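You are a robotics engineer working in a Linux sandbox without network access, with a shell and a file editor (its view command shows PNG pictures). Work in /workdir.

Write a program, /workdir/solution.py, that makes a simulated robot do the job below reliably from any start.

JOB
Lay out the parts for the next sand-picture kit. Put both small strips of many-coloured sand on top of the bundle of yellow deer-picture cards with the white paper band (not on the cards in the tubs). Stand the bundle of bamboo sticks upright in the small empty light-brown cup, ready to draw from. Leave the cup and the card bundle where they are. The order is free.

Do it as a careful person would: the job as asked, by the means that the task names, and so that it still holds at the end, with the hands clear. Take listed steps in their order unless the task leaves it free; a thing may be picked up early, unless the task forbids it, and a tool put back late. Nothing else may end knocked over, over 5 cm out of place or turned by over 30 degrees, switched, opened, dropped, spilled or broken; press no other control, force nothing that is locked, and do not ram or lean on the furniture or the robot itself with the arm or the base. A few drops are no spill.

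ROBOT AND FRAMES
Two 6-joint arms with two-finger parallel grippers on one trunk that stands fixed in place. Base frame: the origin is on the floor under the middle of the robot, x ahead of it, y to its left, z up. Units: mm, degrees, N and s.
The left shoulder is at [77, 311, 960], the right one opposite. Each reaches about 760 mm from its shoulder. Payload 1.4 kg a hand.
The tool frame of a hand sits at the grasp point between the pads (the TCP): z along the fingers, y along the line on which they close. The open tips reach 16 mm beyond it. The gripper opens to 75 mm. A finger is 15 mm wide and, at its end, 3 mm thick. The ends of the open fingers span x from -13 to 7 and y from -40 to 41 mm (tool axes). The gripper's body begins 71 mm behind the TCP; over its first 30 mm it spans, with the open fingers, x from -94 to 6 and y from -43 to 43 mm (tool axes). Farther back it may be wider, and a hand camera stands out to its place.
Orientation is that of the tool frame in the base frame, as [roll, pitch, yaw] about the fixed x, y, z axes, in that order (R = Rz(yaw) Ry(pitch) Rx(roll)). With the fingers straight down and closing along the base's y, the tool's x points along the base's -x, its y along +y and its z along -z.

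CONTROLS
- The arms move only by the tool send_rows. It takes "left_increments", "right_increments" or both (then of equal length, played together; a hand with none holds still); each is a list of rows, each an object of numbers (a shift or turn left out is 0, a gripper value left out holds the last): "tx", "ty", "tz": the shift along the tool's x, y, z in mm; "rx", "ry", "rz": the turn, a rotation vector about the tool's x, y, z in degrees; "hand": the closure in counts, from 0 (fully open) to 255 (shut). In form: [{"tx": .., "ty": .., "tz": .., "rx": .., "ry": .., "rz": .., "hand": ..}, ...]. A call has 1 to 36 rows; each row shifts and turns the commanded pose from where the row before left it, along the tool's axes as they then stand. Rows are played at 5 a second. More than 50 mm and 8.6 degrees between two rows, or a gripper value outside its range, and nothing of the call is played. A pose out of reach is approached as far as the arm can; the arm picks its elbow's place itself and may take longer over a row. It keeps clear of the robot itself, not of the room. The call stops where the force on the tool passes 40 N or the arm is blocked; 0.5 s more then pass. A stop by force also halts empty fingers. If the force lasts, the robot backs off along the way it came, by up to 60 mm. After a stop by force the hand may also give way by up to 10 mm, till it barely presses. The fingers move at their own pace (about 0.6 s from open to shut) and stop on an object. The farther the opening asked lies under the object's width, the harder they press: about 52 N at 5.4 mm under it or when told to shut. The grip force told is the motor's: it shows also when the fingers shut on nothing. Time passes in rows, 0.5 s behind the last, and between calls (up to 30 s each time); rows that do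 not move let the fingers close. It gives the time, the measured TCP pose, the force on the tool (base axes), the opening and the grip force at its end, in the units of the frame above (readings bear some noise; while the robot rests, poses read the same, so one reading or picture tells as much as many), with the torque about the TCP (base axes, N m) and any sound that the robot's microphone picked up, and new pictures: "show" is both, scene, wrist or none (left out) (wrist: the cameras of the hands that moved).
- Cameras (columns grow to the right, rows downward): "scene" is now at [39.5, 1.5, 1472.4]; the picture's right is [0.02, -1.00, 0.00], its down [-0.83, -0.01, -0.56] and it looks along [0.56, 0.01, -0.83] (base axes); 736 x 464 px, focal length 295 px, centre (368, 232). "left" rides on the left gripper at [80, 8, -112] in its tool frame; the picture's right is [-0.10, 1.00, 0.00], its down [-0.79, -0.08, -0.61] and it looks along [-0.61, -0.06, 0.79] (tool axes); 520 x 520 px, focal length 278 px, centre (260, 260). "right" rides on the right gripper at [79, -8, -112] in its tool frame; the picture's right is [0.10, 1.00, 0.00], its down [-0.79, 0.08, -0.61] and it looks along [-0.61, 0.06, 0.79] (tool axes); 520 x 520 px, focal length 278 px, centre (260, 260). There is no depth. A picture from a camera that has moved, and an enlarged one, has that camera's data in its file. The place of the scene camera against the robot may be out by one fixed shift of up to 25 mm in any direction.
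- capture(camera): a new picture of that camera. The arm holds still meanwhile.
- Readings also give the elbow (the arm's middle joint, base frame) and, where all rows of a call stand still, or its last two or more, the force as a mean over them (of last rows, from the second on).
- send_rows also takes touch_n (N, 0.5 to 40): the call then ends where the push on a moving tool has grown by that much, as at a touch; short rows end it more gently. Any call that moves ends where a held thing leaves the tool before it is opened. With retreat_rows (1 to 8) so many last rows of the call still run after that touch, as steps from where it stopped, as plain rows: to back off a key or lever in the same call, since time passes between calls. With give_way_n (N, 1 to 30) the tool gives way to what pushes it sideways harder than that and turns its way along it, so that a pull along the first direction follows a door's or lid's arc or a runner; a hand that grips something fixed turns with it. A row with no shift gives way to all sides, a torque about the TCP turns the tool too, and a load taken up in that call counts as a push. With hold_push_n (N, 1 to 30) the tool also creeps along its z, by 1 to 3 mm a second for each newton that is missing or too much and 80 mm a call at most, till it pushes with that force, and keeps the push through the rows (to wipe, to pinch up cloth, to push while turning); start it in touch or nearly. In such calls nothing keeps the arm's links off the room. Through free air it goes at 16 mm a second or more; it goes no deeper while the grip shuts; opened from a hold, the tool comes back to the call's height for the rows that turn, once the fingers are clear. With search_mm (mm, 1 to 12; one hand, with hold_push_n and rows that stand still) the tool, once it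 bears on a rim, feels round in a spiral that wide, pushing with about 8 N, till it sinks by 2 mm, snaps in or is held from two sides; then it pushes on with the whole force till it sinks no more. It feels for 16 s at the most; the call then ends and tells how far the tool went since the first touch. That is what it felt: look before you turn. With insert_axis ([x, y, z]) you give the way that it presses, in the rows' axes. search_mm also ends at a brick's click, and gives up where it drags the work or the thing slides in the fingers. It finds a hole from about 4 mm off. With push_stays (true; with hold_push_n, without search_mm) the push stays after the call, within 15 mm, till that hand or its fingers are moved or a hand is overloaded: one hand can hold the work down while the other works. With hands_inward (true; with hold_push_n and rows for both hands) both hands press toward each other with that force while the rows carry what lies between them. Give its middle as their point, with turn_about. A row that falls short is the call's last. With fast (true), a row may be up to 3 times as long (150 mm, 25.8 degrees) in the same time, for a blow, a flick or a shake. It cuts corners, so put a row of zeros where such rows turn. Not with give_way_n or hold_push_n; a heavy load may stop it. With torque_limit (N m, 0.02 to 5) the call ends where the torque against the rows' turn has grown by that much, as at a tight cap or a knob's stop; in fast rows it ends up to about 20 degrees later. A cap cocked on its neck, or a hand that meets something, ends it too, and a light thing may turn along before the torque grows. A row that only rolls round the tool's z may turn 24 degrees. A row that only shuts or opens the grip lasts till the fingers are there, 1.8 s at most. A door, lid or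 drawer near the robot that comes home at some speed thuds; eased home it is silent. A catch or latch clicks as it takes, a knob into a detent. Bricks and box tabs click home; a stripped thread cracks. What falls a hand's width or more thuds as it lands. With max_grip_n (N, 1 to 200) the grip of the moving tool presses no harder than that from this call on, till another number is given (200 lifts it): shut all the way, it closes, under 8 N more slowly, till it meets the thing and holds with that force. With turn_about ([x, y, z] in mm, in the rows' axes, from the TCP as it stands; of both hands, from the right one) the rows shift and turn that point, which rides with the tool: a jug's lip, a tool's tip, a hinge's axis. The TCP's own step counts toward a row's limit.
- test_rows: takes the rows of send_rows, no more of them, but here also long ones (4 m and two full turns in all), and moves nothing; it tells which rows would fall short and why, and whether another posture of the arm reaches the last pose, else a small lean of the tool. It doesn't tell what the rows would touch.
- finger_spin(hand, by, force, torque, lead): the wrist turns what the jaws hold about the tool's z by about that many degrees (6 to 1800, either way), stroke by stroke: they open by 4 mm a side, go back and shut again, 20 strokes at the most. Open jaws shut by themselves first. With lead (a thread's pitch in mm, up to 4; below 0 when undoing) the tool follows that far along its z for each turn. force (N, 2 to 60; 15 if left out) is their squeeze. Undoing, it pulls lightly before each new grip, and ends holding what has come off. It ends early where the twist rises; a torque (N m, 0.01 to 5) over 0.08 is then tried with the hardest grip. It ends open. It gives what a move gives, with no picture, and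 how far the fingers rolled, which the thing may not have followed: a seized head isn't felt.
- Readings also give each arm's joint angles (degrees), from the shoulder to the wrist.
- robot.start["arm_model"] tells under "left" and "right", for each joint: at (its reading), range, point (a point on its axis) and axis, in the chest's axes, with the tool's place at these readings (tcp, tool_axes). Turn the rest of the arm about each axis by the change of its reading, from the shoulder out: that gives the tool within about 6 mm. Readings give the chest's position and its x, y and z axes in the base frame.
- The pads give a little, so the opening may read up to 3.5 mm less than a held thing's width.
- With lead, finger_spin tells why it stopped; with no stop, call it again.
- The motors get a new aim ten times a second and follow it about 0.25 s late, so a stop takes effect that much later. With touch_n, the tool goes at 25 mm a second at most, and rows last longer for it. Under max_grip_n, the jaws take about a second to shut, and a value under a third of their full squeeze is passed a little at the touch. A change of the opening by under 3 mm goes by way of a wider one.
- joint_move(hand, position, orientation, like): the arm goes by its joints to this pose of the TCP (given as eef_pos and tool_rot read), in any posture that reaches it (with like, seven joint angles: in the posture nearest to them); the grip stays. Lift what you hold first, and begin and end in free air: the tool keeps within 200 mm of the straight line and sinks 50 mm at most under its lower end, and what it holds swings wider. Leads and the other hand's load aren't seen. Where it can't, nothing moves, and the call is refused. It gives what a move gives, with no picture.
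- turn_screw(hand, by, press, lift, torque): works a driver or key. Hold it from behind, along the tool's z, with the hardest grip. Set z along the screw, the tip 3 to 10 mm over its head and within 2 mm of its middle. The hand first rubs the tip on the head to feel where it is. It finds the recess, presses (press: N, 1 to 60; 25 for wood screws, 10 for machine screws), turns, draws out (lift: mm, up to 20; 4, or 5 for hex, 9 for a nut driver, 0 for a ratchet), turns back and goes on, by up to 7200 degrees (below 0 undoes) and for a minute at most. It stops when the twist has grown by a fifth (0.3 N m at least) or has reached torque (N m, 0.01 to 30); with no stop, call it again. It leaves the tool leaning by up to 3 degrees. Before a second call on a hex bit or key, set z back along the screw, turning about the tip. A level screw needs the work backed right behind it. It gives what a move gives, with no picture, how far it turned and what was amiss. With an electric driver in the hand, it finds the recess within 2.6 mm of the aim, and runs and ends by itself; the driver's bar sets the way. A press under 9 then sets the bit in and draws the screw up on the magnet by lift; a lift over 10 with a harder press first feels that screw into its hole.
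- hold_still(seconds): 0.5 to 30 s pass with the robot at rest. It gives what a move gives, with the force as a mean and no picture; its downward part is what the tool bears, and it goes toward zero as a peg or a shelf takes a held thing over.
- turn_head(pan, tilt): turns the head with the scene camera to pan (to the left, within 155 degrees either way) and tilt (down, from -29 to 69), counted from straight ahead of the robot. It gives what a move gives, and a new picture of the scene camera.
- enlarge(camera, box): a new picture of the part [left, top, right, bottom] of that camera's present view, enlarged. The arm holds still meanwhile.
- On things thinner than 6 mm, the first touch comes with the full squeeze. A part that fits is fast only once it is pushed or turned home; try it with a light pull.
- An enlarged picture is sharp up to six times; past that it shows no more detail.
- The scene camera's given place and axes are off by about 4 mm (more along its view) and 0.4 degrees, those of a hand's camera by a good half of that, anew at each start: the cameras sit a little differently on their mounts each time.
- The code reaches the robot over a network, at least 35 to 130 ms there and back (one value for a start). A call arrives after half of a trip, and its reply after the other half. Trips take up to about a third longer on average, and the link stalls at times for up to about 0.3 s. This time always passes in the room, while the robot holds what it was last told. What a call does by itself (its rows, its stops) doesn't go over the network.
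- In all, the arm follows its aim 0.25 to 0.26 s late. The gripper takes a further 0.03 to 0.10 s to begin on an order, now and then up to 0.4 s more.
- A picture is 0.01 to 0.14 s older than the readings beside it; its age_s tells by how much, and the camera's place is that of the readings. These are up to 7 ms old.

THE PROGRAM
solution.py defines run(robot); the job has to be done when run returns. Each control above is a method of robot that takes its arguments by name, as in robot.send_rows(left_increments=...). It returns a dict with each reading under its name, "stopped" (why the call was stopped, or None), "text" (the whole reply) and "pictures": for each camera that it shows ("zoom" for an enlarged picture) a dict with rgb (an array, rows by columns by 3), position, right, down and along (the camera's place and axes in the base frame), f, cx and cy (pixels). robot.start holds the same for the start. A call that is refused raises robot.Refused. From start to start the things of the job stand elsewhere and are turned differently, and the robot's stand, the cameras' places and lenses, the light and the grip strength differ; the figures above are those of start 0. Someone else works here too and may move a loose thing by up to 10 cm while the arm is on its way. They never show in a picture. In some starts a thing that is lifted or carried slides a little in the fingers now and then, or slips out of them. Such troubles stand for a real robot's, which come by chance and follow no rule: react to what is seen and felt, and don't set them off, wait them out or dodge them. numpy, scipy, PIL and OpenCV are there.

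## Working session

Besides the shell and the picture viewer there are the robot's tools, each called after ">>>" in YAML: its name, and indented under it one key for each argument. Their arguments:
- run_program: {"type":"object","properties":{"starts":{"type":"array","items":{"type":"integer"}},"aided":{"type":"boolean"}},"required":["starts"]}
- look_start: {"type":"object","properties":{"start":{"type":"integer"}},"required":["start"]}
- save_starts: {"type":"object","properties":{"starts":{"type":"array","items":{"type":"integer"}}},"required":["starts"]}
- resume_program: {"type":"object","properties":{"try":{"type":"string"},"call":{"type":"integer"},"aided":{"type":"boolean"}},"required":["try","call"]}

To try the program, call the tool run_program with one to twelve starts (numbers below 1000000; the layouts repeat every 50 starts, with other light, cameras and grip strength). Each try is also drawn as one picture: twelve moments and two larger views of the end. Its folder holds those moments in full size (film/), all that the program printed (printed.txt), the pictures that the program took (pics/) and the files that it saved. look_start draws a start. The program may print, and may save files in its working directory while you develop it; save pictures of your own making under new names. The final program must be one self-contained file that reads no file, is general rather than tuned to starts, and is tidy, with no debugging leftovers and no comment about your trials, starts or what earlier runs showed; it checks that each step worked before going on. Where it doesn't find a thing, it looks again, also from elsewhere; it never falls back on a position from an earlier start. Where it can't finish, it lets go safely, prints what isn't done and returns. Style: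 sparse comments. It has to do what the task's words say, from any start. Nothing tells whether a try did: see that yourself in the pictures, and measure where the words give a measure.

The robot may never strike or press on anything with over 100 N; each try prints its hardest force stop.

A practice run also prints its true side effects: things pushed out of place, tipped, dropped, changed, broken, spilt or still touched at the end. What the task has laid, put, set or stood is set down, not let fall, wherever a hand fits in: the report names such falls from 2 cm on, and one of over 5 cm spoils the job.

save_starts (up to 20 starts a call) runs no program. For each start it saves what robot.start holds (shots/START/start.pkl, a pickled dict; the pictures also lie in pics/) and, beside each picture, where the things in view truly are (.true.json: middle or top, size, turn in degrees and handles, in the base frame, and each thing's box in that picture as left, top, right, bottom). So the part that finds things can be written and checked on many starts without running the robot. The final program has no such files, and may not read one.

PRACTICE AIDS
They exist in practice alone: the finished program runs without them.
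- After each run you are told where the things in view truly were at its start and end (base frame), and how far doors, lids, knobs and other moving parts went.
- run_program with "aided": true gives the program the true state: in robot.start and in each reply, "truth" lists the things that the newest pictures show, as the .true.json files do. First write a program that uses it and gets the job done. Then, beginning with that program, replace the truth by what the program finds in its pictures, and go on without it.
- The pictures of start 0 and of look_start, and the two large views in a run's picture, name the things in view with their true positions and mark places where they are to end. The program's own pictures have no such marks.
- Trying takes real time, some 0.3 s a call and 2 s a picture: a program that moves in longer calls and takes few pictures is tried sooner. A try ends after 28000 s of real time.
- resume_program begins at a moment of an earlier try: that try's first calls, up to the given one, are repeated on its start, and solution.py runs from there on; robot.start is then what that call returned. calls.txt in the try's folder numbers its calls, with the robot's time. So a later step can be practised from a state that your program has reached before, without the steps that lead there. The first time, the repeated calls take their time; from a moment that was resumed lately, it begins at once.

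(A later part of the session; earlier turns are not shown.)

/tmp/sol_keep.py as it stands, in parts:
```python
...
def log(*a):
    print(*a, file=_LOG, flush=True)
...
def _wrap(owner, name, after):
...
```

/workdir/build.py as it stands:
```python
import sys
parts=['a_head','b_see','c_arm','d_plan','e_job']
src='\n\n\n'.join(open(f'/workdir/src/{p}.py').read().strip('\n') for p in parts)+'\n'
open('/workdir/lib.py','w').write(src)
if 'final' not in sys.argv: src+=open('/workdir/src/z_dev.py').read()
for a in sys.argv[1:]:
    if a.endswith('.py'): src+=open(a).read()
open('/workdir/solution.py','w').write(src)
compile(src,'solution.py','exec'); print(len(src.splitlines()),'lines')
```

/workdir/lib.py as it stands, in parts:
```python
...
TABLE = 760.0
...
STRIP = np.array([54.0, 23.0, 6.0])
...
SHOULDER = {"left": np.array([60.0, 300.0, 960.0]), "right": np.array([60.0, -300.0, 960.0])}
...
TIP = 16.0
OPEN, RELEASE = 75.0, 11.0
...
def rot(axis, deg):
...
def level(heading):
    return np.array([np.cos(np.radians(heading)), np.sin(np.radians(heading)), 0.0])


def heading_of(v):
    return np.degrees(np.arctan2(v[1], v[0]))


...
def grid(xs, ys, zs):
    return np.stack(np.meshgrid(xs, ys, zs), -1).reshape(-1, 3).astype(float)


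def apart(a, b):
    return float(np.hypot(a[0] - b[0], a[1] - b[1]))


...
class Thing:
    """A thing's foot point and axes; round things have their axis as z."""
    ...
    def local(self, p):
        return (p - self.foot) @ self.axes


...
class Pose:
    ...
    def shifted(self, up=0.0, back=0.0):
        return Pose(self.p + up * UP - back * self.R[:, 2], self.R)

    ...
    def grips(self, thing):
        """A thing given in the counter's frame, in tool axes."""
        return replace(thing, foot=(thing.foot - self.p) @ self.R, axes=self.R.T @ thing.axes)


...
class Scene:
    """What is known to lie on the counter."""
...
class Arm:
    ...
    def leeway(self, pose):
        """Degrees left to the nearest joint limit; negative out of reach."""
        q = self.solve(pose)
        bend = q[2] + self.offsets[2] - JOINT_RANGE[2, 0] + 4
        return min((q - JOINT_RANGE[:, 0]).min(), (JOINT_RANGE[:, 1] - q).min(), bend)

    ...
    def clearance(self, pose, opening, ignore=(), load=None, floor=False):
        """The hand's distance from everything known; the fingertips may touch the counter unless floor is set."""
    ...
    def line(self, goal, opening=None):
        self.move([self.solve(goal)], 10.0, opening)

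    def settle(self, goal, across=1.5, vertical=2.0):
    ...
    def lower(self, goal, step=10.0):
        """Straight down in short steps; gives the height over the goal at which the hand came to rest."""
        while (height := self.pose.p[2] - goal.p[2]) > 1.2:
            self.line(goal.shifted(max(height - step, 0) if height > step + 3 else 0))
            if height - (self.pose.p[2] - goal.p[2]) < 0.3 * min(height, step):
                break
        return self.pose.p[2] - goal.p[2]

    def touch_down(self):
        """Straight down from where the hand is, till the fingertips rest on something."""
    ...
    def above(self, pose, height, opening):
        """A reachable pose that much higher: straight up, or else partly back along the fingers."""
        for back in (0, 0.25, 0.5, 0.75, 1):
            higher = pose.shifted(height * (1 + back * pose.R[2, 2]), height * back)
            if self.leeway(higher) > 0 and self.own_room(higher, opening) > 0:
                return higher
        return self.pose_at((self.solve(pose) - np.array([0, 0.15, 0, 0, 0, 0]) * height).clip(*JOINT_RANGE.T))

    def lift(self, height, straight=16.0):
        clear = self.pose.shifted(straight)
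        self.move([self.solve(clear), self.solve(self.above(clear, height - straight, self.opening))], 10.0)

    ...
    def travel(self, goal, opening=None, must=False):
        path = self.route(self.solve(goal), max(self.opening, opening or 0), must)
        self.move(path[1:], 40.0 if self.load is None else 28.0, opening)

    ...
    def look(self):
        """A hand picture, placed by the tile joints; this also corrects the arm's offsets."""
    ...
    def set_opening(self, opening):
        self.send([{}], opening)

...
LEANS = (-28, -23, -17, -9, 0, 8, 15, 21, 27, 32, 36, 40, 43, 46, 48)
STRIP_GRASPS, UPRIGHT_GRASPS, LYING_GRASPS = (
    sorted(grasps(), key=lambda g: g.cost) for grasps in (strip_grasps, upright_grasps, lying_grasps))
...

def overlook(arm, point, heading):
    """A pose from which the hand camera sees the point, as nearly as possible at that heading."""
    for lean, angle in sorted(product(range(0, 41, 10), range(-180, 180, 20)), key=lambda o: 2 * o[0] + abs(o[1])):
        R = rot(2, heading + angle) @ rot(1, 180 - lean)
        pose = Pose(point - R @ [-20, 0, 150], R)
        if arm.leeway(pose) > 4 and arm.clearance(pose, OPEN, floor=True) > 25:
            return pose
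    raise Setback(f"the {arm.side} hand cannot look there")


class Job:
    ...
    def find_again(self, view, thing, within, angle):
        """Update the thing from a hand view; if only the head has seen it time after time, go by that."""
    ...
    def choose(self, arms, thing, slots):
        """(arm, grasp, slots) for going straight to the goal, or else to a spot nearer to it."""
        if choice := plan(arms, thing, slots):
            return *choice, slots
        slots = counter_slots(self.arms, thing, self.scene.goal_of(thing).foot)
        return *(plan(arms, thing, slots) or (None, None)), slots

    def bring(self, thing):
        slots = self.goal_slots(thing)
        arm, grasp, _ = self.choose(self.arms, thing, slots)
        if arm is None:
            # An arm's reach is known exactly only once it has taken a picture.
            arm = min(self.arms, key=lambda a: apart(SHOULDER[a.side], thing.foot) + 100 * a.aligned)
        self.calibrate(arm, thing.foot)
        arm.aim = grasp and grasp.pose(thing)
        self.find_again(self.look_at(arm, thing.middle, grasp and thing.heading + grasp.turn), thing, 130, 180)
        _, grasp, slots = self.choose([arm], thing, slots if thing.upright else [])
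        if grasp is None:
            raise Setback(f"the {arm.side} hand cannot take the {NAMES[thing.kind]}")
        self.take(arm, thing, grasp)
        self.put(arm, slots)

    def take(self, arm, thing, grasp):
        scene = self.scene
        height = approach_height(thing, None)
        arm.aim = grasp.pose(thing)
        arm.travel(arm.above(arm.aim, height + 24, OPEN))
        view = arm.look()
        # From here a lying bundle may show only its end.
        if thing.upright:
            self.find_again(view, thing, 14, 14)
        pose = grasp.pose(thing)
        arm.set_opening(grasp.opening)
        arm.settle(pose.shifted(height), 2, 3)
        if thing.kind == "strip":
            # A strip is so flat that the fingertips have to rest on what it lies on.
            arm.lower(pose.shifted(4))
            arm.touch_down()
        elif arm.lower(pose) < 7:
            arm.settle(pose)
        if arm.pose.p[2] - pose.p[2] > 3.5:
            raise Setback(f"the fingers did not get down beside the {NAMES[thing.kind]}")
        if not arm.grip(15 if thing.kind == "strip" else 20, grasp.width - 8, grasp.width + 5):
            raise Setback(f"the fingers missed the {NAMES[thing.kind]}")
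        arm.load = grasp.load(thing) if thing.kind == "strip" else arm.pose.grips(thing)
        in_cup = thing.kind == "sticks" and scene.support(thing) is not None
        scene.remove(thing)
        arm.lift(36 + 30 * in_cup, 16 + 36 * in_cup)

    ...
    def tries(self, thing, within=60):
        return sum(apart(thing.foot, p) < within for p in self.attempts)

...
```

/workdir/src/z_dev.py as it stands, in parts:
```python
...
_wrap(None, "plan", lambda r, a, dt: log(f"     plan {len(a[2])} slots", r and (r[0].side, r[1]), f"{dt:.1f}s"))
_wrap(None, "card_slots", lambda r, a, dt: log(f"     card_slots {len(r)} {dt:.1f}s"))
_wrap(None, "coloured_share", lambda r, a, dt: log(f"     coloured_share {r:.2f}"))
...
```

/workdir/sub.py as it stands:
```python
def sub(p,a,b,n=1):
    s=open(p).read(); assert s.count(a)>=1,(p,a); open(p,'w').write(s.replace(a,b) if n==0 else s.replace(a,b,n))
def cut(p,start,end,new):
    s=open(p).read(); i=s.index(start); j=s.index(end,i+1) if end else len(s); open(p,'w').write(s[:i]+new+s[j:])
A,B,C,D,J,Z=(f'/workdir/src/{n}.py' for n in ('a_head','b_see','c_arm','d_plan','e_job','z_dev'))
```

View /workdir/v/m.png

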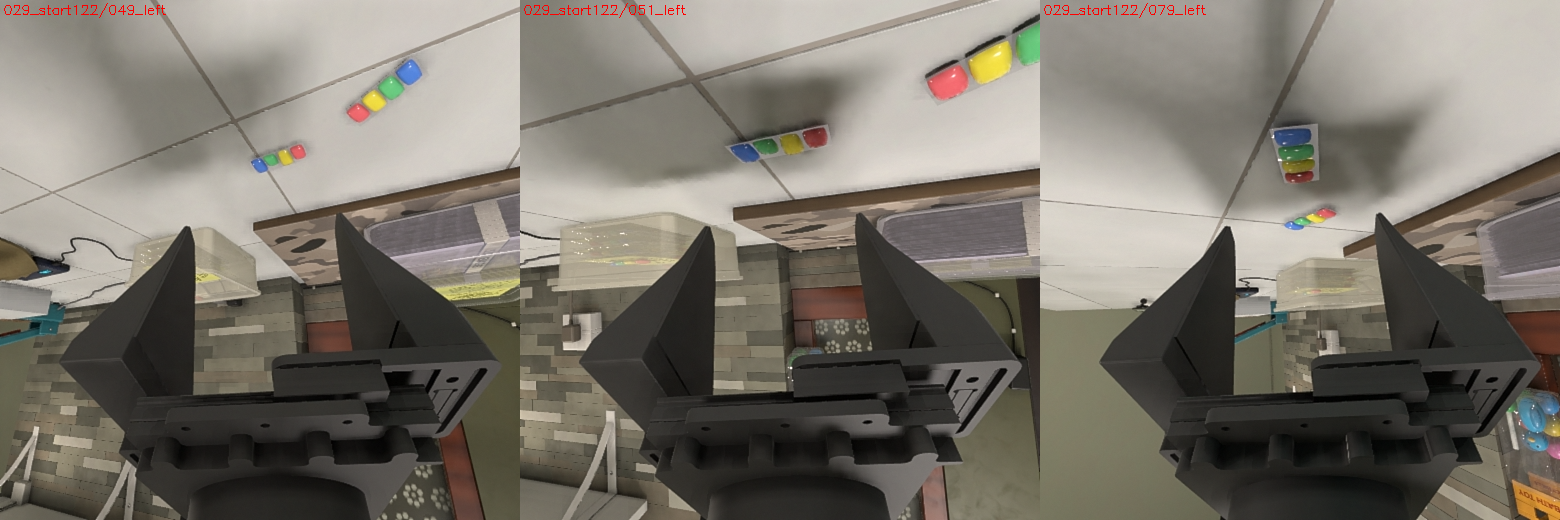

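```bash
cd /workdir && cp -r src src_v2 && python3 - <<'E'
from sub import *
sub(D,'''def overlook(arm''','''def pressing(arm, strip, lean, roll):
    """The pose whose shut fingertips bear on the nearer part of the strip."""
    shoulder = SHOULDER[arm.side]
    point = strip.foot + strip.axes @ strip.local(shoulder).clip([-12, -2, STRIP[2]], [12, 2, STRIP[2]])
    R = rot(2, heading_of(point - shoulder)) @ rot(1, 180 - lean) @ rot(2, roll)
    tips = grid((-7, 5.5), (-3, 3), [TIP]) @ R.T
    return Pose(point - tips[tips[:, 2] < tips[:, 2].min() + 1].mean(0), R)


def plan_pull(arm, strip):
    """(lean, roll, shift) for sliding a far strip toward the arm, or None."""
    least, choice, outward = np.inf, None, heading_of(strip.foot - SHOULDER[arm.side])
    for lean, roll in product(range(32, 57, 4), (90, -90, 0)):
        pose = pressing(arm, strip, lean, roll)
        if (leeway := min(arm.leeway(pose), arm.leeway(pose.shifted(16)))) < 0:
            continue
        for length, angle in product((80, 55, 30), (0, -25, 25, -50, 50)):
            shift = -length * level(outward + angle)
            cost = (lean / 22) ** 2 + max(8 - leeway, 0) / 4 + shift @ level(outward) / 12
            if cost < least:
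                room = min(arm.clearance(Pose(pose.p + t * shift, pose.R), 0, [strip], pose.grips(strip))
                           for t in np.linspace(0, 1, 6))
                if room > 4 and (cost := cost + max(25 - room, 0) / 5) < least:
                    least, choice = cost, (lean, roll, shift)
    return choice


def overlook(arm''')
sub(J,'''        _, grasp, slots = self.choose([arm], thing, slots if thing.upright else [])
        if grasp is None:''','''        _, grasp, slots = self.choose([arm], thing, slots if thing.upright else [])
        if thing.kind == "strip" and apart(SHOULDER[arm.side], thing.foot) > 600 and self.tries(thing, 20) < 3:
            if (grasp is None or grasp.cost > SURE_GRASP) and (pull := plan_pull(arm, thing)):
                return self.draw_nearer(arm, thing, *pull)
        if grasp is None:''')
sub(J,'''    def take(self''','''    def draw_nearer(self, arm, strip, lean, roll, shift):
        """Slide a strip along the counter under the shut fingertips."""
        arm.travel(arm.above(pressing(arm, strip, lean, roll), 38, OPEN))
        self.find_again(arm.look(), strip, 14, 14)
        pose = pressing(arm, strip, lean, roll)
        arm.set_opening(0)
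        arm.settle(pose.shifted(14), 2, 3)
        arm.lower(pose.shifted(4))
        arm.touch_down()
        rest = arm.pose.shifted(-7)
        for t in np.linspace(0, 1, 6)[1:]:
            arm.line(Pose(rest.p + t * shift, rest.R))
        arm.lift(36)
        arm.aim = None

    def take(self''')
sub(D,'''STRIP_GRASPS, UPRIGHT''','''SURE_GRASP = 5.0
STRIP_GRASPS, UPRIGHT''')
sub(Z,'''_wrap(None, "card_slots"''','''_wrap(None, "plan_pull", lambda r, a, dt: log(f"     plan_pull", r, f"{dt:.1f}s"))
_wrap(None, "card_slots"''')
E
python3 build.py
```

```text
1594 lines
```

>>> run_program:
  starts: [122,120,117]
  aided: true

```text
start 122: the program ran to its end; ended at 235 s after 143 calls; force stops 0; side effects: none; picture: runs/030_start122/film.png
truly, at the start (base frame, mm): sand strip middle [622.0, 98.0, 763.0], turned 120.0 degrees; card bundle middle [381.0, -60.0, 770.0], turned -96.0 degrees; sand strip middle [654.0, 6.0, 763.0], turned -89.0 degrees; stick bundle middle [357.0, -450.0, 792.0], turned 94.0 degrees; stick cup top [389.0, -203.0, 764.0], turned 164.0 degrees; stick cup middle [389.0, -203.0, 784.0], turned 164.0 degrees; green mat middle [548.0, 436.0, 761.0]; small usb plug middle [396.0, 727.0, 763.0], turned -30.0 degrees; olive towel middle [645.0, -550.0, 781.0]
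truly, at the end (base frame, mm): sand strip middle [385.0, -37.0, 783.0], turned 174.0 degrees; card bundle middle [381.0, -60.0, 770.0], turned -96.0 degrees; sand strip middle [376.0, -77.0, 783.0], turned 174.0 degrees; stick bundle middle [386.0, -202.0, 796.0], turned 139.0 degrees; stick cup top [389.0, -203.0, 764.0], turned 164.0 degrees

start 120: the program ran to its end; ended at 150 s after 97 calls; force stops 0; side effects: none; picture: runs/030_start120/film.png
truly, at the start (base frame, mm): sand strip middle [684.0, 34.0, 763.0], turned 149.0 degrees; card bundle middle [344.0, -80.0, 770.0], turned 104.0 degrees; sand strip middle [515.0, -178.0, 763.0], turned -23.0 degrees; stick bundle middle [482.0, -323.0, 792.0], turned 148.0 degrees; stick cup top [443.0, -246.0, 764.0], turned 67.0 degrees; stick cup middle [443.0, -246.0, 784.0], turned 67.0 degrees; green mat middle [598.0, 436.0, 761.0]; top stock drawer middle [490.0, -170.0, 614.0], slid to 0.0 (shut 0.0, open 475.0); small usb plug middle [446.0, 727.0, 763.0], turned -30.0 degrees
truly, at the end (base frame, mm): sand strip middle [342.0, -60.0, 783.0], turned 44.0 degrees; card bundle middle [344.0, -80.0, 770.0], turned 104.0 degrees; sand strip middle [348.0, -107.0, 783.0], turned 14.0 degrees; stick bundle middle [442.0, -246.0, 796.0], turned 163.0 degrees; stick cup top [443.0, -246.0, 764.0], turned 67.0 degrees
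truly, parts that move: top stock drawer slides from 0 (shut) to 475 (open) mm: 0 at the start, 0 to 0 on the way, 0 at the end; second stock drawer slides from 0 (shut) to 475 (open) mm: 0 at the start, 0 to 0 on the way, 0 at the end

start 117: the program ran to its end; ended at 149 s after 94 calls; force stops 0; side effects: none; picture: runs/030_start117/film.png
truly, at the start (base frame, mm): sand strip middle [625.0, 285.0, 763.0], turned 76.0 degrees; card bundle middle [399.0, 257.0, 770.0], turned 174.0 degrees; sand strip middle [674.0, 2.0, 763.0], turned -35.0 degrees; stick bundle middle [451.0, -321.0, 792.0], turned 30.0 degrees; stick cup top [509.0, -111.0, 764.0], turned -170.0 degrees; stick cup middle [509.0, -111.0, 784.0], turned -170.0 degrees
truly, at the end (base frame, mm): sand strip middle [416.0, 256.0, 783.0], turned 85.0 degrees; card bundle middle [399.0, 257.0, 770.0], turned 174.0 degrees; sand strip middle [371.0, 262.0, 783.0], turned -80.0 degrees; stick bundle middle [507.0, -112.0, 796.0], turned 60.0 degrees; stick cup top [509.0, -111.0, 764.0], turned -170.0 degrees
truly, parts that move: top stock drawer slides from 0 (shut) to 475 (open) mm: 0 at the start, 0 to 0 on the way, 0 at the end; second stock drawer slides from 0 (shut) to 475 (open) mm: 0 at the start, 0 to 0 on the way, 0 at the end
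```

```bash
cd /workdir && grep -vE "find_c|find_sticks|truth (card|stick)" runs/030_start122/log.txt | cut -c1-200 | sed -n 30,110p; grep -h "plan" runs/030_start120/log.txt runs/030_start117/log.txt | cut -c1-170
```

```text
 25 t41 r bring>put>lower>line                     via0 p[ 364.9 -213.7  853.6] err[-0.5  0.   0.2] tip77.6 F[-1.5  0.3  1.4] o29.4
 26 t42 r bring>put>lower>line                     via0 p[ 365.3 -213.8  845.1] err[-0.1 -0.1  1.5] tip69.1 F[-1.5  0.9  2. ] o29.4
 27 t44 r bring>put>lower>line                     via0 p[ 365.  -213.8  835.9] err[-0.4 -0.1  0.8] tip59.9 F[0.4 1.1 2.2] o29.4
 28 t45 r bring>put>lower>line                     via0 p[ 363.6 -214.4  826.3] err[-1.8 -0.7  0.1] tip50.3 F[-5.4 -1.5  1.4] o29.4
     lowered to 0.1
 29 t46 r bring>put>release>line                   via0 p[ 363.2 -213.8  828.5] err[-0.4  0.6  0.7] tip52.4 F[ 2.1  0.3 -1.2] o29.4
 31 t49 r bring>put>lift                           via1 p[ 365.  -213.1  881. ] err[2.1 0.2 2.5] tip105.0 F[ 0.5  0.4 -1.9] o42.5
 32 t53 r survey>park>travel                       via0 p[  10.4 -532.6 1036.2] err[ 0.3  1.8 -0.4] tip259.3 F[ 0.2 -2.6  1.7] o42.5
      truth sand strip [622.0, 98.0, 763.0] 120.0 0
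      truth sand strip [654.0, 6.0, 763.0] -89.0 0
     find_strips ['strip [633.1  -3.6 760. ] h-87 z[  0.   0. 100.] sc0.99 seen1.00', 'strip [601.4  87.8 760. ] h120 z[  0.   0. 100.] sc1.00 seen1.00']
     card_slots 850 5.3s
     plan 850 slots ('left', Grasp(cost=9.010330578512395, width=np.float64(54.0), spare=20, turn=90, lean=48, ahead=0, height=0.5, skew=-7)) 0.5s
 38 t68 l bring>look_at>travel                     via0 p[544.9  19.  887.1] err[ 0.1 -4.5  4.2] tip110.5 F[ 2.2 -1.1  1.3] o75.0
      truth sand strip [622.0, 98.0, 763.0] 120.0 0
      truth sand strip [654.0, 6.0, 763.0] -89.0 0
 39 look#3 o75.0 aligned=True off[ -0.5  -0.5  -0.4  -2.3   1.    0.9 -28.5  -1.8  -4.3] p[542.8  13.9 892.7] shift[-3.1 -2.6  2.5] n2 0.3s
     find_strips ['strip [601.2  87.7 760. ] h120 z[  0.   0. 100.] sc1.00 seen1.00', 'strip [632.4  -3.5 760. ] h-88 z[  0.   0. 100.] sc0.99 seen1.00']
     plan 850 slots ('left', Grasp(cost=9.010330578512395, width=np.float64(54.0), spare=20, turn=90, lean=48, ahead=0, height=0.5, skew=-7)) 0.2s
     plan_pull (36, 90, array([-79.9,   4.1,  -0. ])) 0.0s
 40 t73 l bring>draw_nearer>travel                 via0 p[625.3   8.7 825.8] err[ 1.2 -3.6  7.1] tip53.0 F[ 0.7 -0.6  0.7] o75.0
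      truth sand strip [622.0, 98.0, 763.0] 120.0 0
      truth sand strip [654.0, 6.0, 763.0] -89.0 0
 41 look#4 o75.0 aligned=True off[ -0.2  -0.   -0.5  -2.7   0.8   1.1 -31.7  -1.5  -0.7] p[624.   11.4 825.4] shift[-3.1 -2.6  2.5] n2 0.2s
     find_strips ['strip [603.2  87.5 760. ] h118 z[  0.   0. 100.] sc0.92 seen1.00', 'strip [633.5  -3.4 760. ] h-87 z[  0.   0. 100.] sc1.00 seen1.00']
 43 t77 l bring>draw_nearer>settle>line            via0 p[625.8  12.6 800.1] err[0.7 0.3 5.4] tip27.2 F[-2.5  2.2  0.9] o0.0
 44 t77 l bring>draw_nearer>settle>line            via0 p[624.1  11.4 798.3] err[-1.  -1.   3.6] tip25.3 F[ 2.3 -1.1 -0.3] o0.0
 45 t78 l bring>draw_nearer>settle>line            via0 p[625.2  13.  797.1] err[0.1 0.7 2.4] tip24.1 F[-3.1  0.9  0.9] o0.0
 46 t80 l bring>draw_nearer>lower>line             via0 p[623.1  13.4 782.2] err[-2.1  1.1 -2.5] tip9.2 F[-6.9  3.9  1.9] o0.0
     lowered to -2.5
 47 t80 l bring>draw_nearer>touch_down>line        via0 p[623.2  12.9 780.4] err[ 0.2 -0.5  3.2] tip7.5 F[-3.3  2.   3.1] o0.0
 48 t81 l bring>draw_nearer>touch_down>line        via0 p[625.8  11.4 780.3] err[ 2.6 -1.6  7.4] tip7.6 F[0.3 0.1 2.3] o0.0
 49 t83 l bring>draw_nearer>line                   via0 p[617.6  11.6 780.5] err[ 7.8 -0.6  7.1] tip7.9 F[ 8.2 -3.8 -1.5] o0.0
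 50 t84 l bring>draw_nearer>line                   via0 p[598.2  11.9 779.7] err[ 4.4 -1.1  6.4] tip7.2 F[ 6.2 -2.9 -1.7] o0.0
 51 t86 l bring>draw_nearer>line                   via0 p[580.3  13.2 774.7] err[ 2.5 -0.7  1.4] tip2.1 F[ 9.9 -5.7 -4. ] o0.0
 52 t87 l bring>draw_nearer>line                   via0 p[563.8  14.3 774.1] err[ 1.9 -0.3  0.7] tip1.3 F[ 5.  -2.2 -1.7] o0.0
 53 t88 l bring>draw_nearer>line                   via0 p[547.3  14.8 773.9] err[ 1.4 -0.7  0.6] tip1.2 F[ 5.3 -3.  -1.3] o0.0
 54 t90 l bring>draw_nearer>lift                   via1 p[544.3  18.1 803.4] err[-3.   3.3 -6.5] tip30.4 F[ 3.7 -3.1 -3.8] o0.0
 55 t97 l survey>park>travel                       via0 p[  12.   528.4 1048.4] err[ 1.6  0.  11.1] tip271.5 F[-0.3  1.9  2.1] o0.0
      truth sand strip [622.0, 98.0, 763.0] 120.0 0
      truth sand strip [612.0, 6.0, 763.0] -95.0 180
     find_strips ['strip [601.4  87.8 760. ] h120 z[  0.   0. 100.] sc1.00 seen1.00', 'strip [593.2  -3.7 760. ] h-97 z[  0.   0. 100.] sc1.00 seen1.00']
     card_slots 850 4.6s
     plan 850 slots ('left', Grasp(cost=3.305785123966942, width=np.float64(23.0), spare=20, turn=180, lean=40, ahead=0, height=0.5, skew=0)) 0.1s
 61 t110 l bring>look_at>travel                     via0 p[554.  165.9 880.7] err[-1.5 -2.1 -2.2] tip104.1 F[-0.8  0.5  0.3] o74.8
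      truth sand strip [622.0, 98.0, 763.0] 120.0 0
      truth sand strip [612.0, 6.0, 763.0] -95.0 180
 62 look#5 o74.8 aligned=True off[  0.1  -0.2  -0.1  -3.2   1.2   1.2 -33.8  -5.8  -1. ] p[553.5 162.8 880.9] shift[-3.1 -2.5  2.5] n3 0.2s
     find_strips ['strip [601.8  88.  760. ] h119 z[  0.   0. 100.] sc1.02 seen1.00', 'strip [593.3  -3.  760. ] h-97 z[  0.   0. 100.] sc1.04 seen1.00']
     plan 850 slots ('left', Grasp(cost=3.305785123966942, width=np.float64(23.0), spare=20, turn=180, lean=40, ahead=0, height=0.5, skew=0)) 0.1s
 63 t112 l bring>take>travel                        via0 p[597.   95.4 816.7] err[-0.9  0.2  2.4] tip40.9 F[ 8.9 -1.8  0.1] o74.8
      truth sand strip [622.0, 98.0, 763.0] 120.0 0
      truth sand strip [612.0, 6.0, 763.0] -95.0 180
 64 look#6 o74.8 aligned=True off[  0.1  -0.   -0.1  -3.3   1.1   1.3 -34.2  -6.2  -0.9] p[595.4  93.5 814. ] shift[-3.3 -2.5  2.5] n4 0.1s
     find_strips ['strip [602.   86.8 760. ] h119 z[  0.   0. 100.] sc1.03 seen1.00', 'strip [592.8  -3.3 760. ] h-98 z[  0.   0. 100.] sc1.06 seen1.00']
 66 t116 l bring>take>settle>line                   via0 p[595.4  96.3 788.8] err[-2.6  2.4 -1.5] tip13.0 F[-1.5  0.2  2.1] o43.0
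 67 t117 l bring>take>settle>line                   via0 p[598.   95.4 786. ] err[ 0.1  1.5 -4.3] tip10.1 F[ 7.8 -2.  -2.3] o43.0
 68 t118 l bring>take>settle>line                   via0 p[595.9  95.8 786.5] err[-2.1  1.8 -3.8] tip10.6 F[-5.6  0.9 -1. ] o43.0
 69 t119 l bring>take>settle>line                   via0 p[596.4  94.2 788.7] err[-1.5  0.2 -1.6] tip12.8 F[-8.4  1.9 -1.6] o43.0
 70 t120 l bring>take>lower>line                    via0 p[596.2  96.2 779. ] err[-1.8  2.3 -1.3] tip3.2 F[-13.2   2.4   1.1] o43.0
     lowered to -1.3
 71 t121 l bring>take>touch_down>line               via0 p[596.9  95.8 777.2] err[ 0.8 -0.4  3.2] tip1.4 F[ 7.8 -1.2  0.1] o43.0
 72 t122 l bring>take>touch_down>line               via0 p[596.8  95.8 774.5] err[-0.2 -0.   4.7] tip-1.4 F[-13.6   2.3   4.3] o42.4
 73 t123 l bring>take>touch_down>line               via0 p[596.6  96.  774.7] err[-0.2  0.2  7.7] tip-1.1 F[-3.   0.8  4.6] o42.4
    grip True o21.1
 76 t128 l bring>take>lift                          via1 p[597.7  94.6 806.7] err[-1.1 -0.  -4. ] tip30.9 F[ 0.5  0.1 -2.8] o21.1
 77 t132 l bring>put>travel                         via2 p[353.5 -45.7 827.9] err[-1.1 -0.2 -1.4] tip52.0 F[0.4 0.  2.9] o21.1
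      truth sand strip [383.0, -37.0, 813.0] 173.0 2
      truth sand strip [612.0, 6.0, 763.0] -95.0 180
 78 look#7 o21.1 aligned=True off[  0.2   0.1  -0.3  -3.    1.    1.5 -34.6  -6.8  -0.7] p[353.3 -45.5 827.5] shift[-3.3 -2.5  2.5] n4 0.2s
 79 t134 l bring>put>settle>line                    via0 p[353.1 -45.8 807.9] err[-0.8  1.7 -2.4] tip32.0 F[ 0.  -0.4  1.6] o21.1
 80 t135 l bring>put>settle>line                    via0 p[353.1 -46.9 810.2] err[-0.7  0.5 -0.1] tip34.4 F[ 3.7 -4.3 -2.5] o21.1
 81 t137 l bring>put>lower>line                     via0 p[354.6 -45.7 797.7] err[ 0.8  1.7 -2.5] tip21.9 F[-1.1  0.   2. ] o21.1
 82 t137 l bring>put>lower>line                     via0 p[354.8 -47.9 796.9] err[ 1.  -0.5  1.6] tip21.1 F[-1.5  2.8  1.9] o21.1
 83 t138 l bring>put>lower>line                     via0 p[354.8 -48.  796.8] err[ 1.  -0.6  1.5] tip21.0 F[-0.7  2.   0.1] o21.1
     lowered to 1.5
 84 t139 l bring>put>release>line                   via0 p[354.4 -47.7 797.3] err[-0.4  0.3 -1. ] tip21.5 F[ 0.9 -0.3 -1.8] o21.1
 86 t142 l bring>put>lift                           via1 p[355.  -48.9 833.8] err[ 0.8 -1.6  0.4] tip58.0 F[ 3.3 -4.1 -3.3] o34.6
 87 t148 l survey>park>travel                       via0 p[   1.5  519.8 1036.1] err[-4.7 -4.1 -0.2] tip259.2 F[ 1.3 -1.5 -3.5] o34.6
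      truth sand strip [385.0, -37.0, 783.0] 174.0 0
      truth sand strip [612.0, 6.0, 763.0] -95.0 180
     plan 24 slots ('right', Grasp(cost=0.0, width=30.0, spare=36, turn=0, lean=0, ahead=0, height=49, skew=0.0)) 0.4s
     plan 24 slots ('right', Grasp(cost=0.0, width=30.0, spare=36, turn=0, lean=0, ahead=0, height=49, skew=0.0)) 0.4s
     plan 850 slots ('right', Grasp(cost=0.1322314049586777, width=np.float64(23.0), spare=20, turn=0, lean=8, ahead=0, height=0.5, skew=0)) 0.1s
     plan 850 slots ('right', Grasp(cost=0.1322314049586777, width=np.float64(23.0), spare=20, turn=0, lean=8, ahead=0, height=0.5, skew=0)) 0.1s
     plan 328 slots ('left', Grasp(cost=4.760330578512396, width=np.float64(23.0), spare=20, turn=180, lean=48, ahead=0, height=0.5, skew=0)) 0.6s
     plan 328 slots ('left', Grasp(cost=4.760330578512396, width=np.float64(23.0), spare=20, turn=180, lean=48, ahead=0, height=0.5, skew=0)) 0.5s
     plan 24 slots ('right', Grasp(cost=0.36, width=30.0, spare=36, turn=0, lean=15, ahead=0, height=49, skew=0.0)) 1.0s
     plan 24 slots ('right', Grasp(cost=0.36, width=30.0, spare=36, turn=0, lean=15, ahead=0, height=49, skew=0.0)) 1.1s
     plan 850 slots ('left', Grasp(cost=3.4111570247933884, width=np.float64(54.0), spare=20, turn=270, lean=21, ahead=0, height=0.5, skew=0)) 0.1s
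     plan 850 slots ('left', Grasp(cost=3.4111570247933884, width=np.float64(54.0), spare=20, turn=270, lean=21, ahead=0, height=0.5, skew=0)) 0.0s
     plan 166 slots ('left', Grasp(cost=4.760330578512396, width=np.float64(23.0), spare=20, turn=0, lean=48, ahead=0, height=0.5, skew=0)) 0.2s
     plan 166 slots ('left', Grasp(cost=4.760330578512396, width=np.float64(23.0), spare=20, turn=0, lean=48, ahead=0, height=0.5, skew=0)) 0.2s
```

```bash
cd /workdir && python3 - <<'E'
from sub import *
cut(D,'def pressing(arm','def overlook(arm','''def raking(strip, angle, skew, lean, roll):
    """The pose whose shut fingertips, turned sideways for more reach, stand behind a long side of the strip."""
    heading = strip.heading + angle + skew
    R = rot(2, heading) @ rot(1, 180 - lean) @ rot(2, roll)
    point = strip.foot + (STRIP[1] / 2 + 9 + abs(skew) / 6) * level(heading)
    return Pose(point - R @ [-2.5, -3 * np.sign(roll), TIP], R)


def plan_rake(arm, strip):
    """The way to stand behind a far strip and the shift that draws it nearer, or None."""
    least, choice, outward = np.inf, None, level(heading_of(strip.foot - SHOULDER[arm.side]))
    for angle, skew, lean, roll in product((90, 270), (0, -15, 15, -30, 30), range(28, 57, 4), (90, -90)):
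        pose = raking(strip, angle, skew, lean, roll)
        leeway = min(arm.leeway(pose), arm.leeway(pose.shifted(18)))
        for length in (70, 45, 25) if leeway > 0 else ():
            shift = -length * level(strip.heading + angle + skew)
            cost = (lean / 25) ** 2 + abs(skew) / 10 + max(8 - leeway, 0) / 4 + shift @ outward / 15
            if cost < least:
                poses = [Pose(pose.p + t * shift, pose.R) for t in np.linspace(0, 1, 6)]
                room = min(arm.clearance(on_way, 0, [strip], pose.grips(strip)) for on_way in poses)
                if room > 4 and (cost := cost + max(22 - room, 0) / 6) < least:
                    least, choice = cost, ((angle, skew, lean, roll), shift)
    return choice


''')
sub(J,'''(pull := plan_pull(arm, thing)):
                return self.draw_nearer(arm, thing, *pull)''','''(rake := plan_rake(arm, thing)):
                return self.draw_nearer(arm, thing, *rake)''')
cut(J,'    def draw_nearer','    def take(self','''    def draw_nearer(self, arm, strip, way, shift):
        """Rake a strip along the counter with the shut fingertips."""
        arm.travel(arm.above(raking(strip, *way), 40, OPEN))
        self.find_again(arm.look(), strip, 14, 14)
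        pose = raking(strip, *way)
        arm.set_opening(0)
        arm.settle(pose.shifted(16), 2, 3)
        arm.lower(pose.shifted(4))
        arm.touch_down()
        rest = arm.pose.shifted(-4)
        for t in np.linspace(0, 1, 6)[1:]:
            arm.line(Pose(rest.p + t * shift, rest.R))
        arm.lift(36)
        arm.aim = None

''')
sub(Z,'"plan_pull"','"plan_rake"'); sub(Z,'plan_pull','plan_rake')
E
python3 build.py; cat > t35.py <<'E'
from lib import *
class FA(Arm):
    def __init__(s,side,scene):
        s.side,s.scene,s.offsets,s.failed=side,scene,np.zeros(9),[]
sc=Scene(); arm=FA('left',sc)
t=Thing('strip',np.array([700,300,TABLE]),rot(2,90))
for roll in (90,-90):
    P=raking(t,270,0,40,roll); print((P.p+grid((-7,5.5),(-3,3),[TIP])@P.R.T).round(1))
print('    ',' '.join('%14d'%a for a in range(0,180,15)))
for r in range(640,730,10):
    out=[]
    for a in range(0,180,15):
        t=Thing('strip',np.array([60+r,300,TABLE]),rot(2,a)); c=plan_rake(arm,t)
        out.append('%14s'%('-' if c is None else '%d/%d/%d/%.0f'%(*c[0][1:],np.linalg.norm(c[1]))))
    print(r,' '.join(out))
E
python3 t35.py
```

```text
1592 lines
[[720.5 295.5 760. ]
 [720.5 308.  760. ]
 [725.1 295.5 763.9]
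 [725.1 308.  763.9]]
[[725.1 304.5 763.9]
 [725.1 292.  763.9]
 [720.5 304.5 760. ]
 [720.5 292.  760. ]]
                  0             15             30             45             60             75             90            105            120            135            150            165
640              -              -   30/52/-90/70    30/36/90/70    15/36/90/70     0/36/90/70     0/36/90/70    0/36/-90/70  -15/36/-90/70  -30/36/-90/70   -30/52/90/70              -
650              -              -    30/52/90/70    30/40/90/70    15/36/90/70     0/36/90/70     0/40/90/70    0/36/-90/70  -15/36/-90/70  -30/40/-90/70  -30/52/-90/70              -
660              -              -    30/52/90/70    30/40/90/70    15/40/90/70     0/40/90/70     0/40/90/70    0/40/-90/70  -15/40/-90/70  -30/40/-90/70  -30/52/-90/70              -
670              -              -    30/52/90/70    30/44/90/70    15/44/90/70     0/40/90/70     0/44/90/70    0/40/-90/70  -15/44/-90/70  -30/44/-90/70  -30/52/-90/70              -
680              -              -    30/52/90/70    30/44/90/70    15/44/90/70     0/44/90/70     0/48/90/70    0/44/-90/70  -15/44/-90/70  -30/44/-90/70  -30/52/-90/70              -
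690              -              -    30/52/90/70    30/48/90/70    15/48/90/70     0/48/90/70     0/48/90/70    0/48/-90/70  -15/48/-90/70  -30/48/-90/70  -30/52/-90/70              -
700              -              -    30/52/90/70    30/52/90/70    15/52/90/70     0/52/90/70     0/52/90/70    0/52/-90/70  -15/52/-90/70  -30/52/-90/70  -30/52/-90/70              -
710              -              -              -              -              -     0/52/90/70              -    0/52/-90/70              -              -              -              -
720              -              -              -              -              -              -              -              -              -              -              -              -
```

```bash
cd /workdir && python3 - <<'E'
from sub import *
sub(J,'thing.foot) > 600 and','thing.foot) > FAR and')
sub(D,'SURE_GRASP = 5.0\n','''# A strip this far out is first drawn nearer, unless it can be taken in a way that costs no more than this.
FAR, SURE_GRASP = 600.0, 5.0
''')
E
printf '\n# dev only\nFAR, SURE_GRASP = 560.0, 2.0\n' > src/i_rake.py; python3 build.py src/i_rake.py
```

```text
1596 lines
```

>>> run_program:
  starts: [122,114,115,123,100,104]
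  aided: true

```text
start 122: the program ran to its end; ended at 277 s after 165 calls; force stops 0; side effects: none; picture: runs/031_start122/film.png
truly, at the start (base frame, mm): sand strip middle [622.0, 98.0, 763.0], turned 120.0 degrees; card bundle middle [381.0, -60.0, 770.0], turned -96.0 degrees; sand strip middle [654.0, 6.0, 763.0], turned -89.0 degrees; stick bundle middle [357.0, -450.0, 792.0], turned 94.0 degrees; stick cup top [389.0, -203.0, 764.0], turned 164.0 degrees; stick cup middle [389.0, -203.0, 784.0], turned 164.0 degrees; green mat middle [548.0, 436.0, 761.0]; small usb plug middle [396.0, 727.0, 763.0], turned -30.0 degrees; olive towel middle [645.0, -550.0, 781.0]
truly, at the end (base frame, mm): sand strip middle [382.0, -38.0, 783.0], turned 173.0 degrees; card bundle middle [381.0, -60.0, 770.0], turned -96.0 degrees; sand strip middle [388.0, -88.0, 783.0], turned -6.0 degrees; stick bundle middle [387.0, -202.0, 796.0], turned 139.0 degrees; stick cup top [389.0, -203.0, 764.0], turned 164.0 degrees
Trying again: the sand strip is not where it was.
Trying again: the sand strip is not where it was.

start 114: the program ran to its end; ended at 239 s after 143 calls; force stops 0; side effects: none; picture: runs/031_start114/film.png
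truly, at the start (base frame, mm): sand strip middle [641.0, 153.0, 763.0], turned 154.0 degrees; card bundle middle [389.0, -31.0, 770.0], turned -116.0 degrees; sand strip middle [647.0, 61.0, 763.0], turned -74.0 degrees; stick bundle middle [423.0, -409.0, 792.0], turned 71.0 degrees; stick cup top [459.0, -266.0, 764.0], turned 160.0 degrees; stick cup middle [459.0, -266.0, 784.0], turned 160.0 degrees; green mat middle [598.0, 436.0, 761.0]; top stock drawer middle [490.0, -170.0, 614.0], slid to 0.0 (shut 0.0, open 475.0); small usb plug middle [446.0, 727.0, 763.0], turned -30.0 degrees
truly, at the end (base frame, mm): sand strip middle [374.0, -40.0, 783.0], turned 154.0 degrees; card bundle middle [389.0, -31.0, 770.0], turned -116.0 degrees; sand strip middle [402.0, -6.0, 783.0], turned -26.0 degrees; stick bundle middle [458.0, -265.0, 796.0], turned 86.0 degrees; stick cup top [459.0, -266.0, 764.0], turned 160.0 degrees
truly, parts that move: top stock drawer slides from 0 (shut) to 475 (open) mm: 0 at the start, 0 to 0 on the way, 0 at the end; second stock drawer slides from 0 (shut) to 475 (open) mm: 0 at the start, 0 to 0 on the way, 0 at the end

start 115: the program ran to its end; ended at 202 s after 121 calls; force stops 0; side effects: none; picture: runs/031_start115/film.png
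truly, at the start (base frame, mm): sand strip middle [644.0, 120.0, 763.0], turned 108.0 degrees; card bundle middle [351.0, 4.0, 770.0], turned -169.0 degrees; sand strip middle [595.0, -66.0, 763.0], turned -60.0 degrees; stick bundle middle [379.0, -489.0, 792.0], turned -135.0 degrees; stick cup top [420.0, -284.0, 764.0], turned -53.0 degrees; stick cup middle [420.0, -284.0, 784.0], turned -53.0 degrees; green mat middle [548.0, 436.0, 761.0]
truly, at the end (base frame, mm): sand strip middle [364.0, 8.0, 783.0], turned 100.0 degrees; card bundle middle [351.0, 4.0, 770.0], turned -169.0 degrees; sand strip middle [322.0, -2.0, 783.0], turned -80.0 degrees; stick bundle middle [417.0, -286.0, 796.0], turned -105.0 degrees; stick cup top [420.0, -284.0, 764.0], turned -53.0 degrees

start 123: the program ran to its end; ended at 229 s after 141 calls; force stops 0; side effects: none; picture: runs/031_start123/film.png
truly, at the start (base frame, mm): sand strip middle [667.0, 157.0, 763.0], turned 73.0 degrees; card bundle middle [452.0, 43.0, 770.0], turned -28.0 degrees; sand strip middle [581.0, 75.0, 763.0], turned 39.0 degrees; stick bundle middle [489.0, -174.0, 792.0], turned -138.0 degrees; stick cup top [384.0, -203.0, 764.0], turned -60.0 degrees; stick cup middle [384.0, -203.0, 784.0], turned -60.0 degrees; small usb plug middle [446.0, 677.0, 763.0], turned -30.0 degrees; green mat middle [598.0, 386.0, 761.0]; top stock drawer middle [490.0, -220.0, 614.0], slid to 0.0 (shut 0.0, open 475.0)
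truly, at the end (base frame, mm): sand strip middle [456.0, -15.0, 783.0], turned 58.0 degrees; card bundle middle [444.0, -7.0, 770.0], turned -31.0 degrees; sand strip middle [420.0, 5.0, 783.0], turned -122.0 degrees; stick bundle middle [382.0, -203.0, 796.0], turned -143.0 degrees; stick cup top [384.0, -203.0, 764.0], turned -60.0 degrees
truly, parts that move: top stock drawer slides from 0 (shut) to 475 (open) mm: 0 at the start, 0 to 0 on the way, 0 at the end; second stock drawer slides from 0 (shut) to 475 (open) mm: 0 at the start, 0 to 0 on the way, 0 at the end

start 100: the program ran to its end; ended at 235 s after 147 calls; force stops 0; side effects: none; picture: runs/031_start100/film.png
truly, at the start (base frame, mm): sand strip middle [635.0, 292.0, 763.0], turned -120.0 degrees; card bundle middle [438.0, 96.0, 770.0], turned -102.0 degrees; sand strip middle [612.0, 49.0, 763.0], turned -66.0 degrees; stick bundle middle [409.0, -224.0, 792.0], turned 177.0 degrees; stick cup top [535.0, -171.0, 764.0], turned -93.0 degrees; stick cup middle [535.0, -171.0, 784.0], turned -93.0 degrees
truly, at the end (base frame, mm): sand strip middle [434.0, 81.0, 783.0], turned 168.0 degrees; card bundle middle [438.0, 96.0, 770.0], turned -102.0 degrees; sand strip middle [438.0, 125.0, 783.0], turned -12.0 degrees; stick bundle middle [532.0, -167.0, 796.0], turned 179.0 degrees; stick cup top [535.0, -171.0, 764.0], turned -93.0 degrees
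truly, parts that move: top stock drawer slides from 0 (shut) to 475 (open) mm: 0 at the start, 0 to 0 on the way, 0 at the end; second stock drawer slides from 0 (shut) to 475 (open) mm: 0 at the start, 0 to 0 on the way, 0 at the end; third stock drawer slides from 0 (shut) to 475 (open) mm: 0 at the start, 0 to 0 on the way, 0 at the end

start 104: the program ran to its end; ended at 243 s after 138 calls; force stops 0; side effects: none; picture: runs/031_start104/film.png
truly, at the start (base frame, mm): sand strip middle [506.0, 349.0, 763.0], turned 132.0 degrees; card bundle middle [313.0, 40.0, 770.0], turned -132.0 degrees; sand strip middle [628.0, -29.0, 763.0], turned 118.0 degrees; stick bundle middle [458.0, -287.0, 792.0], turned 160.0 degrees; stick cup top [378.0, -144.0, 764.0], turned 97.0 degrees; stick cup middle [378.0, -144.0, 784.0], turned 97.0 degrees; top stock drawer middle [440.0, -70.0, 614.0], slid to 0.0 (shut 0.0, open 475.0)
truly, at the end (base frame, mm): sand strip middle [326.0, 57.0, 783.0], turned 138.0 degrees; card bundle middle [313.0, 40.0, 770.0], turned -132.0 degrees; sand strip middle [298.0, 21.0, 783.0], turned 140.0 degrees; stick bundle middle [374.0, -145.0, 796.0], turned -170.0 degrees; stick cup top [378.0, -144.0, 764.0], turned 97.0 degrees
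truly, parts that move: top stock drawer slides from 0 (shut) to 475 (open) mm: 0 at the start, 0 to 0 on the way, 0 at the end
```

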